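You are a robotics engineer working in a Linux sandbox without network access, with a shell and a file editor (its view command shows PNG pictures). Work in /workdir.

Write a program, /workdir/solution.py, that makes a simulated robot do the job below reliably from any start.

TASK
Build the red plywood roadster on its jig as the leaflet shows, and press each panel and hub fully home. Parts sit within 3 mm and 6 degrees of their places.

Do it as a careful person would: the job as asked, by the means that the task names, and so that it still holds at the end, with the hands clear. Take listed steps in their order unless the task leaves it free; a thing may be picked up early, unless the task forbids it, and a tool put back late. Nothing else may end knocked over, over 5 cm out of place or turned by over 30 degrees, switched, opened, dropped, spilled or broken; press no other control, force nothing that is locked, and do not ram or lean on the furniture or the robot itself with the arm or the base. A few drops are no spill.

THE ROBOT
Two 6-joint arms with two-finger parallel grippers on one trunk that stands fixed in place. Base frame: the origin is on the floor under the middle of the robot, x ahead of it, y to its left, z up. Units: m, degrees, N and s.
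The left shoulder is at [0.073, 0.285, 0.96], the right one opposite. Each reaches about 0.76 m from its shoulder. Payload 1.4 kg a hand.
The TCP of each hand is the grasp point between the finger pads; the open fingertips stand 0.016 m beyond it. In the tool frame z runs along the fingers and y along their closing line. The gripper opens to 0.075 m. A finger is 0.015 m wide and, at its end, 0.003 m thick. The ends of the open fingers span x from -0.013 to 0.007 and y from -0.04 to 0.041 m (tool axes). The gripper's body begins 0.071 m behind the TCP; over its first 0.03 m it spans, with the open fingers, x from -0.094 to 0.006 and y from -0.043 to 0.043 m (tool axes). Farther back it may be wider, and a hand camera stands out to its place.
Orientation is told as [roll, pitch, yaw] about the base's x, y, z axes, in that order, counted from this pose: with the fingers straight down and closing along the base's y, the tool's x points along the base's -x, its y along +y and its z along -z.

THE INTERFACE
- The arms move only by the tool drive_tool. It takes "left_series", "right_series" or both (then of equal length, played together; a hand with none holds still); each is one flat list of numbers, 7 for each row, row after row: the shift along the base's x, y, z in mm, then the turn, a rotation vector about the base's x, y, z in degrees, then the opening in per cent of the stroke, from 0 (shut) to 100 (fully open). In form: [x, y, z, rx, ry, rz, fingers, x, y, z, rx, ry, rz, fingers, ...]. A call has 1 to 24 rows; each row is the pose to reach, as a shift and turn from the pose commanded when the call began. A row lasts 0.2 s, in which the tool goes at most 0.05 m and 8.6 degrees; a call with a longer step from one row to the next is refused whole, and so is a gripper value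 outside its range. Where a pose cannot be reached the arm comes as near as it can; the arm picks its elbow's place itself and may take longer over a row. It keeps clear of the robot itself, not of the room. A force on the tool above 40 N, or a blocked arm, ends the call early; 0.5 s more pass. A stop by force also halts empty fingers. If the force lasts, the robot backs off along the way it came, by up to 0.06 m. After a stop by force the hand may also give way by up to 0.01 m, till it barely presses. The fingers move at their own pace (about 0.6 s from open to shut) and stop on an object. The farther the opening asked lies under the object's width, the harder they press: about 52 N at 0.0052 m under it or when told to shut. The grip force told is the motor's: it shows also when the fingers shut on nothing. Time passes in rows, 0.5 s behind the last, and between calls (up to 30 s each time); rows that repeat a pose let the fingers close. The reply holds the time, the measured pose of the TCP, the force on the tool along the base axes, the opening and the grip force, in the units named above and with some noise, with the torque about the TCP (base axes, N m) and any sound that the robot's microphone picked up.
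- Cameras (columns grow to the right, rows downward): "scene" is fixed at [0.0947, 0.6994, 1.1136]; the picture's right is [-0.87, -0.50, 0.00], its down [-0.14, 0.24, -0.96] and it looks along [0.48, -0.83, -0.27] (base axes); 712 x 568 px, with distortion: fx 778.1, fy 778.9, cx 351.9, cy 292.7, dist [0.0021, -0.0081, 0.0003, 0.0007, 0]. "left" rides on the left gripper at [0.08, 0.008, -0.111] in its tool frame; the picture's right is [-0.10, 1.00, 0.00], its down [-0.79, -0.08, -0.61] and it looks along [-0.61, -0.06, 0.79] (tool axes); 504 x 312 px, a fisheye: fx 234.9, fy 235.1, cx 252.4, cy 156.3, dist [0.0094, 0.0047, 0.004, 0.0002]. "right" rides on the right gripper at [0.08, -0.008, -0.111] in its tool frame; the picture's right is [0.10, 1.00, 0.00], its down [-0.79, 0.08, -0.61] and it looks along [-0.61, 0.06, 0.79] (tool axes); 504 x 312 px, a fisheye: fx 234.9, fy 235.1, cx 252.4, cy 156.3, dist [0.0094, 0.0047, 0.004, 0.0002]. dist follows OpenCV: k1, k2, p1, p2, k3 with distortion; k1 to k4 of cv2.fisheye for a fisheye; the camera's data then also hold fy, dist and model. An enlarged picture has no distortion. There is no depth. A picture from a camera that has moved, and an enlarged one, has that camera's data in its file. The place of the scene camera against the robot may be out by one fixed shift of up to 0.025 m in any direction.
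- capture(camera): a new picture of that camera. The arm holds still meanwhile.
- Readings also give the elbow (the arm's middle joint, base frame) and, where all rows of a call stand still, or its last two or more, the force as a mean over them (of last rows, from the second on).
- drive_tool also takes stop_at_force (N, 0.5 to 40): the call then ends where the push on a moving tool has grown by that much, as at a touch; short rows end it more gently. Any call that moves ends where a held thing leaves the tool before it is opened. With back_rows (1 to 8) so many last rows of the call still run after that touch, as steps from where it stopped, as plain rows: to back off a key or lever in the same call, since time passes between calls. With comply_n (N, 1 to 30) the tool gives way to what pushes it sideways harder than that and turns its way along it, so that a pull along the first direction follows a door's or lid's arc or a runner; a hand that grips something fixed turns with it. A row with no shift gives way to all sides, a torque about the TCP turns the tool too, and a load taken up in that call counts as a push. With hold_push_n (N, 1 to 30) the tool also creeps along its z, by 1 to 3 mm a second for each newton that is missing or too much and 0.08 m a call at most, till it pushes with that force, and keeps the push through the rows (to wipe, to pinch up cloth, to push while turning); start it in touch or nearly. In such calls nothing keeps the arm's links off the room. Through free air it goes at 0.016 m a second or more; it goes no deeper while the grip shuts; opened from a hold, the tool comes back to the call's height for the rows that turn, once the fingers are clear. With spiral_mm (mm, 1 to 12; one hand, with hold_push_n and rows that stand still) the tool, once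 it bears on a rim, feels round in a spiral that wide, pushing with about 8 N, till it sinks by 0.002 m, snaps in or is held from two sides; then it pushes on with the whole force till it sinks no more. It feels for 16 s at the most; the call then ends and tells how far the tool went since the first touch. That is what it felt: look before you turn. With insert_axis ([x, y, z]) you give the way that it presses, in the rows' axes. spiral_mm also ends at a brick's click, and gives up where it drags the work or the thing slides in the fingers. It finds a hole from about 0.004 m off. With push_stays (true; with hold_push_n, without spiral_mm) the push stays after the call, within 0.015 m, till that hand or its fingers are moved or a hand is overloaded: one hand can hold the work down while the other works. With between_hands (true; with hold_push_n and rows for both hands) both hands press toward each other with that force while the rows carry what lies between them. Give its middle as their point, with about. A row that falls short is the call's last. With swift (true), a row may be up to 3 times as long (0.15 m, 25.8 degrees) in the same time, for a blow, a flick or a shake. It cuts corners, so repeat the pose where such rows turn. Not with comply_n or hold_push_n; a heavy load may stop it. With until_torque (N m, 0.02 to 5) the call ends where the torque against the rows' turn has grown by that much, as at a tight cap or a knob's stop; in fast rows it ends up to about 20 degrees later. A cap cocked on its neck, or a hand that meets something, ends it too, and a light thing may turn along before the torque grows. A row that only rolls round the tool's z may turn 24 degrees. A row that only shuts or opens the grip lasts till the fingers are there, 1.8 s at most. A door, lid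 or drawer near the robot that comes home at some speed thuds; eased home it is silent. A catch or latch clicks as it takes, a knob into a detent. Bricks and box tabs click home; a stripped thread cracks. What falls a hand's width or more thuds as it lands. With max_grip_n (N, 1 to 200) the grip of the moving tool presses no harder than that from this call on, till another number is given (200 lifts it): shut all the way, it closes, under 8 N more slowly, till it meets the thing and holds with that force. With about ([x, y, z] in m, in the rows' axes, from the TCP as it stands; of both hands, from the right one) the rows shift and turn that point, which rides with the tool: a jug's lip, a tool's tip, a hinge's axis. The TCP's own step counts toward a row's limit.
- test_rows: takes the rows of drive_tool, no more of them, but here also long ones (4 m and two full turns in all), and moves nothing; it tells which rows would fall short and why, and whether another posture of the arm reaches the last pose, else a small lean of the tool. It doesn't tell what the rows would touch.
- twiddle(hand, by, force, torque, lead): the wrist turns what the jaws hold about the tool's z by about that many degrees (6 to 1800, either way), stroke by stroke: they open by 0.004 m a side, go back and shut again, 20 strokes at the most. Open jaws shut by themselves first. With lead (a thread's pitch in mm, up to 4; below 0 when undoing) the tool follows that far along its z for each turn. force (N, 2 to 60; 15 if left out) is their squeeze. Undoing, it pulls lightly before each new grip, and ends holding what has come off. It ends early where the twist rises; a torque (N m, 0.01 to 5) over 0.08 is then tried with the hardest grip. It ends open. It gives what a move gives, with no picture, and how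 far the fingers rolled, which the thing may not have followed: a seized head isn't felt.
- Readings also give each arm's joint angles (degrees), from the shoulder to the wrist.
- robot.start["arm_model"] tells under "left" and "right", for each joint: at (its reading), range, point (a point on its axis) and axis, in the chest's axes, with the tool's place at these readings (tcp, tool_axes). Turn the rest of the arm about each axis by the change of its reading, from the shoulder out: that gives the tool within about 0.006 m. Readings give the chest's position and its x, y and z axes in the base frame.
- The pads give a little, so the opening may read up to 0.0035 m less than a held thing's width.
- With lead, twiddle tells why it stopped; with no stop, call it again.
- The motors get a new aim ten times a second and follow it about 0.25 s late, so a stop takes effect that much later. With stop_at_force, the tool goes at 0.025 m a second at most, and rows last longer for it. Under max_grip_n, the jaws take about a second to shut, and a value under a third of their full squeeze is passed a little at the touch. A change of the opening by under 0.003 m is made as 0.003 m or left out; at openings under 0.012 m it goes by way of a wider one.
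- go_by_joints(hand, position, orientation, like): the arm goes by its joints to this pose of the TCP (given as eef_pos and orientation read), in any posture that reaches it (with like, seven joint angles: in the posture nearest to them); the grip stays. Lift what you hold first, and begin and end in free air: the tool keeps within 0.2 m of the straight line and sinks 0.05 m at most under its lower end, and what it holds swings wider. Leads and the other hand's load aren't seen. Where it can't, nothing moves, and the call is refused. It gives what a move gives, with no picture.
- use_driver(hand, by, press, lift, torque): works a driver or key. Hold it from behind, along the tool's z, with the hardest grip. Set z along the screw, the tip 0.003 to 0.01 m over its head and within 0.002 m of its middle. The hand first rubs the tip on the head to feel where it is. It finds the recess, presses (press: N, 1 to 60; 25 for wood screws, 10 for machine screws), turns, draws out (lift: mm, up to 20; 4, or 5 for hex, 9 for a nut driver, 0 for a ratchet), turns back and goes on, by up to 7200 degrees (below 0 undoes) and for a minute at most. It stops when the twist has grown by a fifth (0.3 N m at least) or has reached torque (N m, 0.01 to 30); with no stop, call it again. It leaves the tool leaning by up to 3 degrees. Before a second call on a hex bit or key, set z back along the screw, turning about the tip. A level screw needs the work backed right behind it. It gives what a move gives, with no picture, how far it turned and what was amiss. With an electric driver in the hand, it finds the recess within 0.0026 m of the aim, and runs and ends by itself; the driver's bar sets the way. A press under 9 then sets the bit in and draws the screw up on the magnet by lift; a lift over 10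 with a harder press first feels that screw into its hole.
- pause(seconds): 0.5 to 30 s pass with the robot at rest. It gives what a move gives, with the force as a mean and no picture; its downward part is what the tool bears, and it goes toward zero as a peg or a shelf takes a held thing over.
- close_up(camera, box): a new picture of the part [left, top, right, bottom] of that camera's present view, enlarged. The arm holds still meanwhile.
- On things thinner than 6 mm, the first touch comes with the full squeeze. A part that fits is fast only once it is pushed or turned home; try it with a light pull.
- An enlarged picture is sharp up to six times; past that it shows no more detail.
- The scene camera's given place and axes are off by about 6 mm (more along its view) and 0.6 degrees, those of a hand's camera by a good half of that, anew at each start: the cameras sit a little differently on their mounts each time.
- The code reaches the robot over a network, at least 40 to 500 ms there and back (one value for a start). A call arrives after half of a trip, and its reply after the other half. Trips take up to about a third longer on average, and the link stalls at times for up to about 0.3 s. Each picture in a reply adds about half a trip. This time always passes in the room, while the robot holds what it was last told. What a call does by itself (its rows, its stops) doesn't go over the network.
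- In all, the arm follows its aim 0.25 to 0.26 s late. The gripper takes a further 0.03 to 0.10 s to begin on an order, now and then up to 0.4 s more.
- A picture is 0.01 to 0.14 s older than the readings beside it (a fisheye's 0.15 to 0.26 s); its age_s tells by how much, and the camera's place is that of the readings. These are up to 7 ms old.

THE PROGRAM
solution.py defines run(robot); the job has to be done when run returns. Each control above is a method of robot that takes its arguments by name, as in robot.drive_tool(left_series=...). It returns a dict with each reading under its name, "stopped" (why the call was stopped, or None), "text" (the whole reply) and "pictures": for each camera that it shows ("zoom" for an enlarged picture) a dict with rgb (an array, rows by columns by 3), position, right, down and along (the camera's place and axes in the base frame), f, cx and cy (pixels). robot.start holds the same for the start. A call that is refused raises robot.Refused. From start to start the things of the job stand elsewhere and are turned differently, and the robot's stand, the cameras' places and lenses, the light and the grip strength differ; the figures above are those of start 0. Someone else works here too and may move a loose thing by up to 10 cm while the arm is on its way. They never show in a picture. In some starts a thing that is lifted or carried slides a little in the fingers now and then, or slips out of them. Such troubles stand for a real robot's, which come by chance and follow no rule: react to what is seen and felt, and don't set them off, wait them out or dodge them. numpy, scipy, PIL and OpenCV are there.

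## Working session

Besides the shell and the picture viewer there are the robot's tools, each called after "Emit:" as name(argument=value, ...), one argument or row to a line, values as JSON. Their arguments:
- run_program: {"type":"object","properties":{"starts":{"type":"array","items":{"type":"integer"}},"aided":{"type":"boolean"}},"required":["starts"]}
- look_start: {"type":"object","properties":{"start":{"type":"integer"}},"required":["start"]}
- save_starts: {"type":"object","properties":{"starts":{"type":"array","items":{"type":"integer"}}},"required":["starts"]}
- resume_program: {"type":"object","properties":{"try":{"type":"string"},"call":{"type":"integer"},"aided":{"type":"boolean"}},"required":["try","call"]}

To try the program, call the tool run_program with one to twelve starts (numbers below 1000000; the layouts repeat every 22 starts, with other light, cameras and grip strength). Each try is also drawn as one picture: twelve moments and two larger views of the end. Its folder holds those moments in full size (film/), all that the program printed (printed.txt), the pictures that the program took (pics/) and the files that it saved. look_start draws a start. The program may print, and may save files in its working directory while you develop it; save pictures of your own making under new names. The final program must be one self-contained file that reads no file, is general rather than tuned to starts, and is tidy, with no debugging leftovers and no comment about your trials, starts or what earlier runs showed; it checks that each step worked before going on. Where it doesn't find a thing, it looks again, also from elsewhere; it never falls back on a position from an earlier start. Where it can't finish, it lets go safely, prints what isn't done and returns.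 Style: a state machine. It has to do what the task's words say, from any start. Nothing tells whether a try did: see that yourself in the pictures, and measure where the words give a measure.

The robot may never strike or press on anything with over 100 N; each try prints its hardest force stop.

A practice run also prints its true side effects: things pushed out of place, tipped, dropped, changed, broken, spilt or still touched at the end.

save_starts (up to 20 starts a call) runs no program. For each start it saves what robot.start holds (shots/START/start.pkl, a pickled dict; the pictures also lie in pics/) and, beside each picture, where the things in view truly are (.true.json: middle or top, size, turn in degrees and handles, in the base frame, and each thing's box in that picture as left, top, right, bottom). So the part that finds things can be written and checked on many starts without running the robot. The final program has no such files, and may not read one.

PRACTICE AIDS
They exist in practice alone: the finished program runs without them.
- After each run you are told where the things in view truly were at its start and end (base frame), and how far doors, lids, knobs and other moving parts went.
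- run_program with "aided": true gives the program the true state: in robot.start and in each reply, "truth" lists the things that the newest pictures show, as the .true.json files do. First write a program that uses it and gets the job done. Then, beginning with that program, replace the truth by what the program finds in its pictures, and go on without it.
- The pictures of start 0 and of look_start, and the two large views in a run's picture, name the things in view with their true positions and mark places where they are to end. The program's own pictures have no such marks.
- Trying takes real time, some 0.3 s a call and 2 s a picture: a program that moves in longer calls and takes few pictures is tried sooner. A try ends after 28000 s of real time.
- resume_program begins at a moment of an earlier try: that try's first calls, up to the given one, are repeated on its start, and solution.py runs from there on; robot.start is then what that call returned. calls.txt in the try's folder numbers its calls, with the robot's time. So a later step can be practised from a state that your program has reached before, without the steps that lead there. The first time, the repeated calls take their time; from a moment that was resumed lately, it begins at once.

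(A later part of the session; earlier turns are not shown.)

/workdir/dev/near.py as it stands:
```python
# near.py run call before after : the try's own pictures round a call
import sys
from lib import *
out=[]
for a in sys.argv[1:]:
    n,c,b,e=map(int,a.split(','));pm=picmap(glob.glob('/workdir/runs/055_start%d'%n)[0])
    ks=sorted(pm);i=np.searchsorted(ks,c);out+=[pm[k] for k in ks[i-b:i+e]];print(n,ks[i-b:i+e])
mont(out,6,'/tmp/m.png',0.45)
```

```bash
cd /workdir/dev; sed -n '596,604p;644,649p;1383,1397p' ../runs/055_start185/calls.txt | awk '{printf "%s:%s ",$1,$4}'; echo; python3 near.py 185,612,2,4 185,648,3,3 185,1387,3,3 171,891,2,4
```

```text
596:test_rows 597:drive_tool 598:test_rows 599:drive_tool 600:go_by_joints 601:test_rows 602:drive_tool 603:go_by_joints 604:drive_tool 644:close_up 645:close_up 646:test_rows 647:drive_tool 648:go_by_joints 649:drive_tool 1383:close_up 1384:test_rows 1385:drive_tool 1386:drive_tool 1387:go_by_joints 1388:test_rows 1389:drive_tool 1390:drive_tool 1391:capture 1392:close_up 1393:close_up 1394:test_rows 1395:drive_tool 1396:go_by_joints 1397:drive_tool 
185 [610, 611, 612, 619, 620, 621]
185 [643, 644, 645, 652, 653, 654]
185 [1381, 1382, 1383, 1391, 1392, 1393]
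171 [887, 888, 901, 905, 906, 907]
```

View /tmp/m.png

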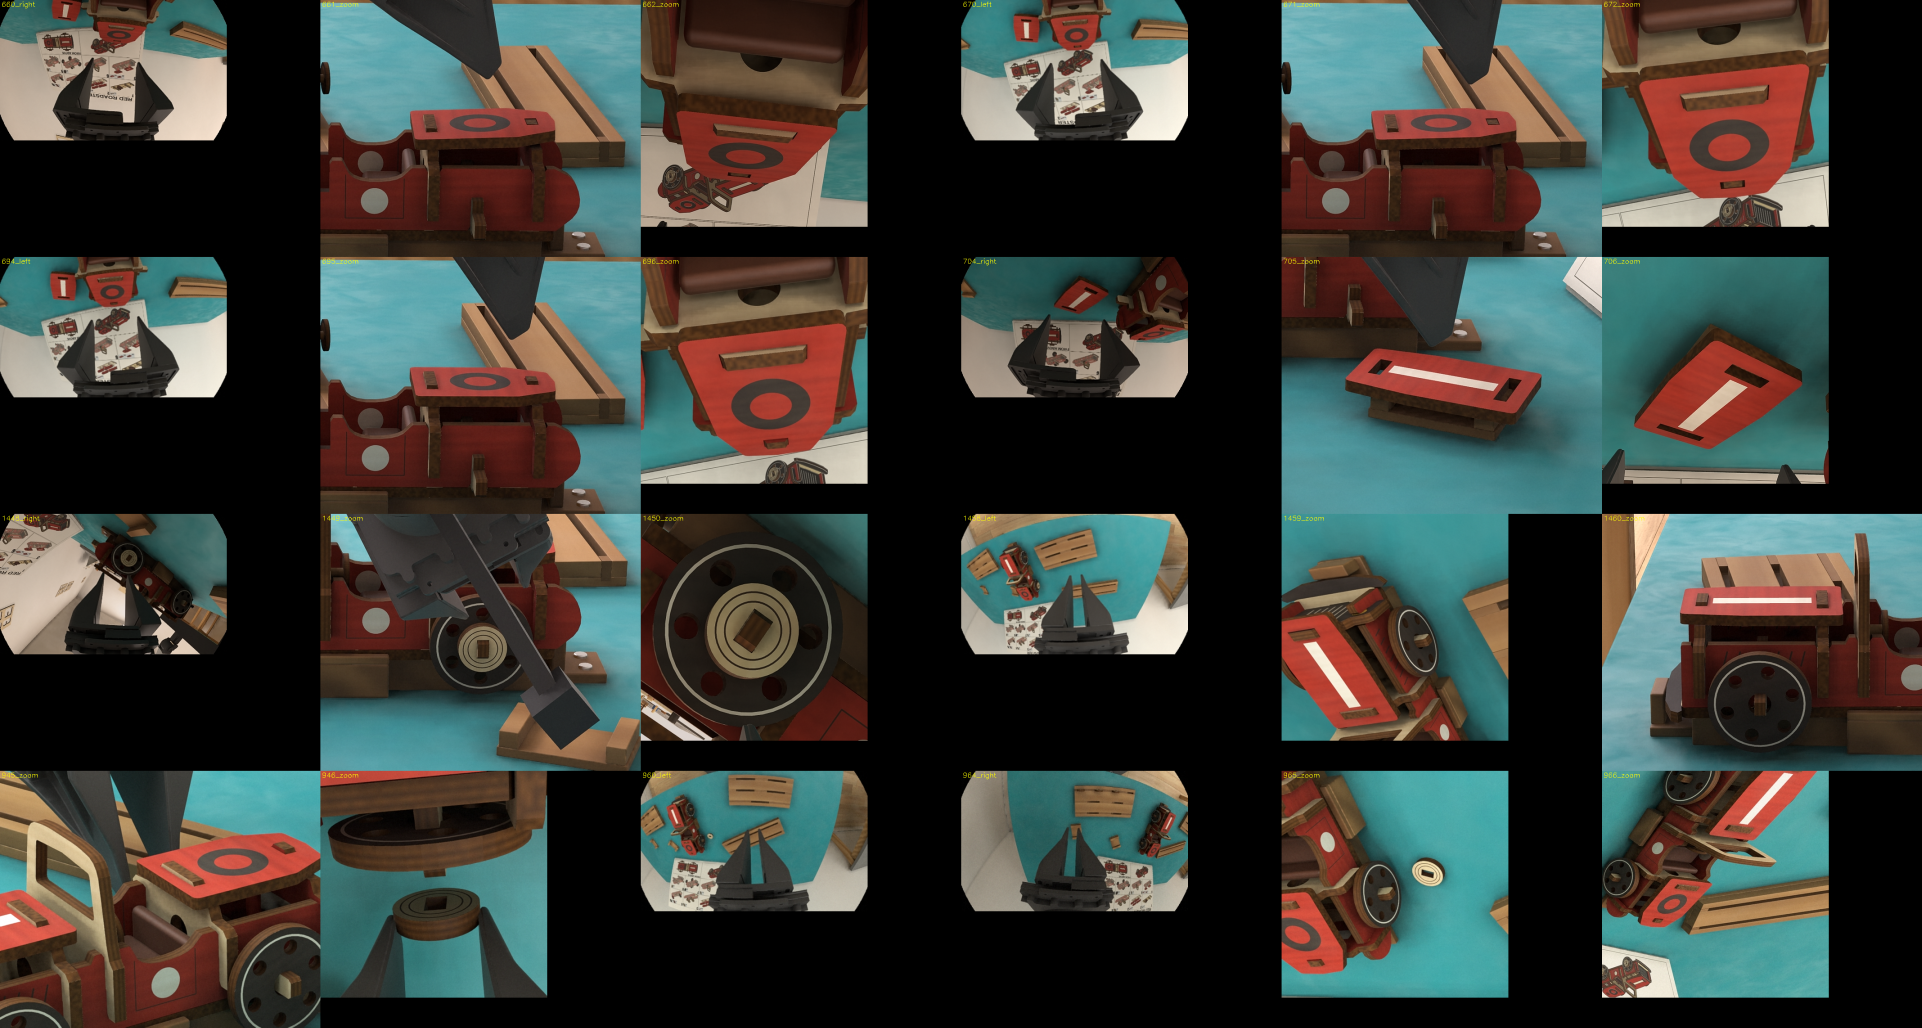

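```bash
cd /workdir/dev; sed -n '1206,1216p;1300,1310p' ../runs/055_start185/calls.txt | awk '{printf "%s:%s ",$1,$4}'; echo; python3 near.py 185,1214,4,2 185,1308,4,2 185,670,3,3
```

```text
1206:drive_tool 1207:drive_tool 1208:drive_tool 1209:drive_tool 1210:close_up 1211:close_up 1212:test_rows 1213:drive_tool 1214:go_by_joints 1215:drive_tool 1216:test_rows 1300:close_up 1301:drive_tool 1302:drive_tool 1303:drive_tool 1304:drive_tool 1305:close_up 1306:close_up 1307:drive_tool 1308:go_by_joints 1309:drive_tool 1310:close_up 
185 [1195, 1196, 1210, 1211, 1219, 1220]
185 [1299, 1300, 1305, 1306, 1310, 1311]
185 [654, 660, 661, 679, 683, 684]
```

View /tmp/m.png

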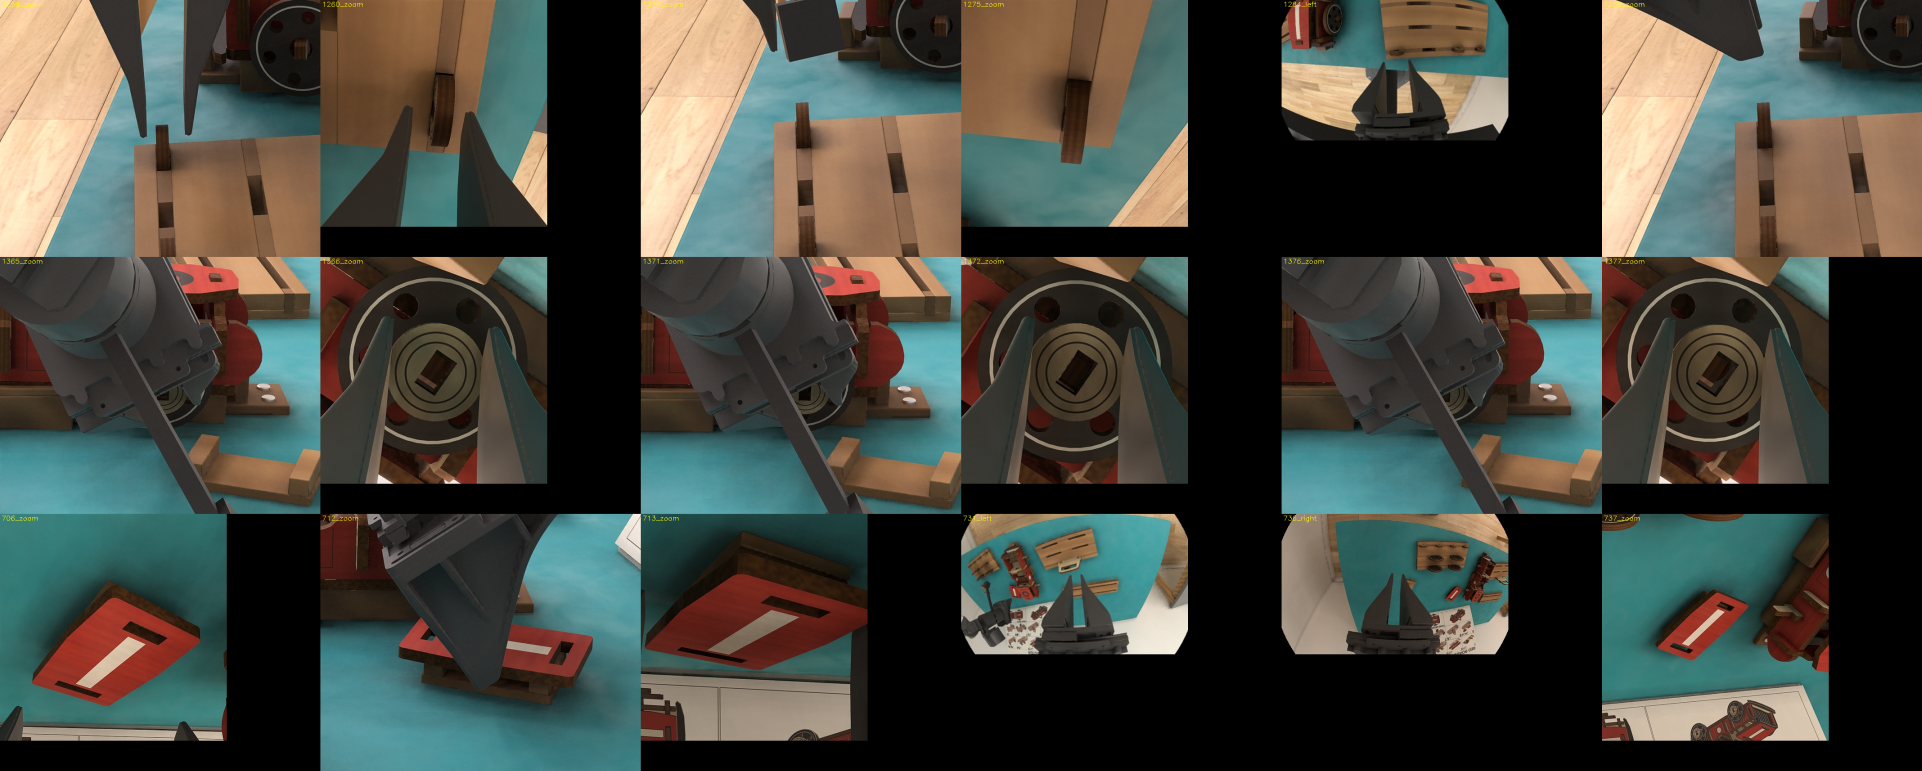

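```bash
cd /workdir; cmp solution.py runs/055_start171/solution.py && cmp solution.py final_055.py && echo "solution.py is the file that was tried"; grep -c . solution.py; grep -hE 'Setback|Not done' runs/055_*/printed.txt | wc -l; grep -l Setback runs/055_*/printed.txt
```

```text
solution.py is the file that was tried
2198
8
runs/055_start171/printed.txt
runs/055_start178/printed.txt
runs/055_start185/printed.txt
runs/055_start186/printed.txt
runs/055_start194/printed.txt
```

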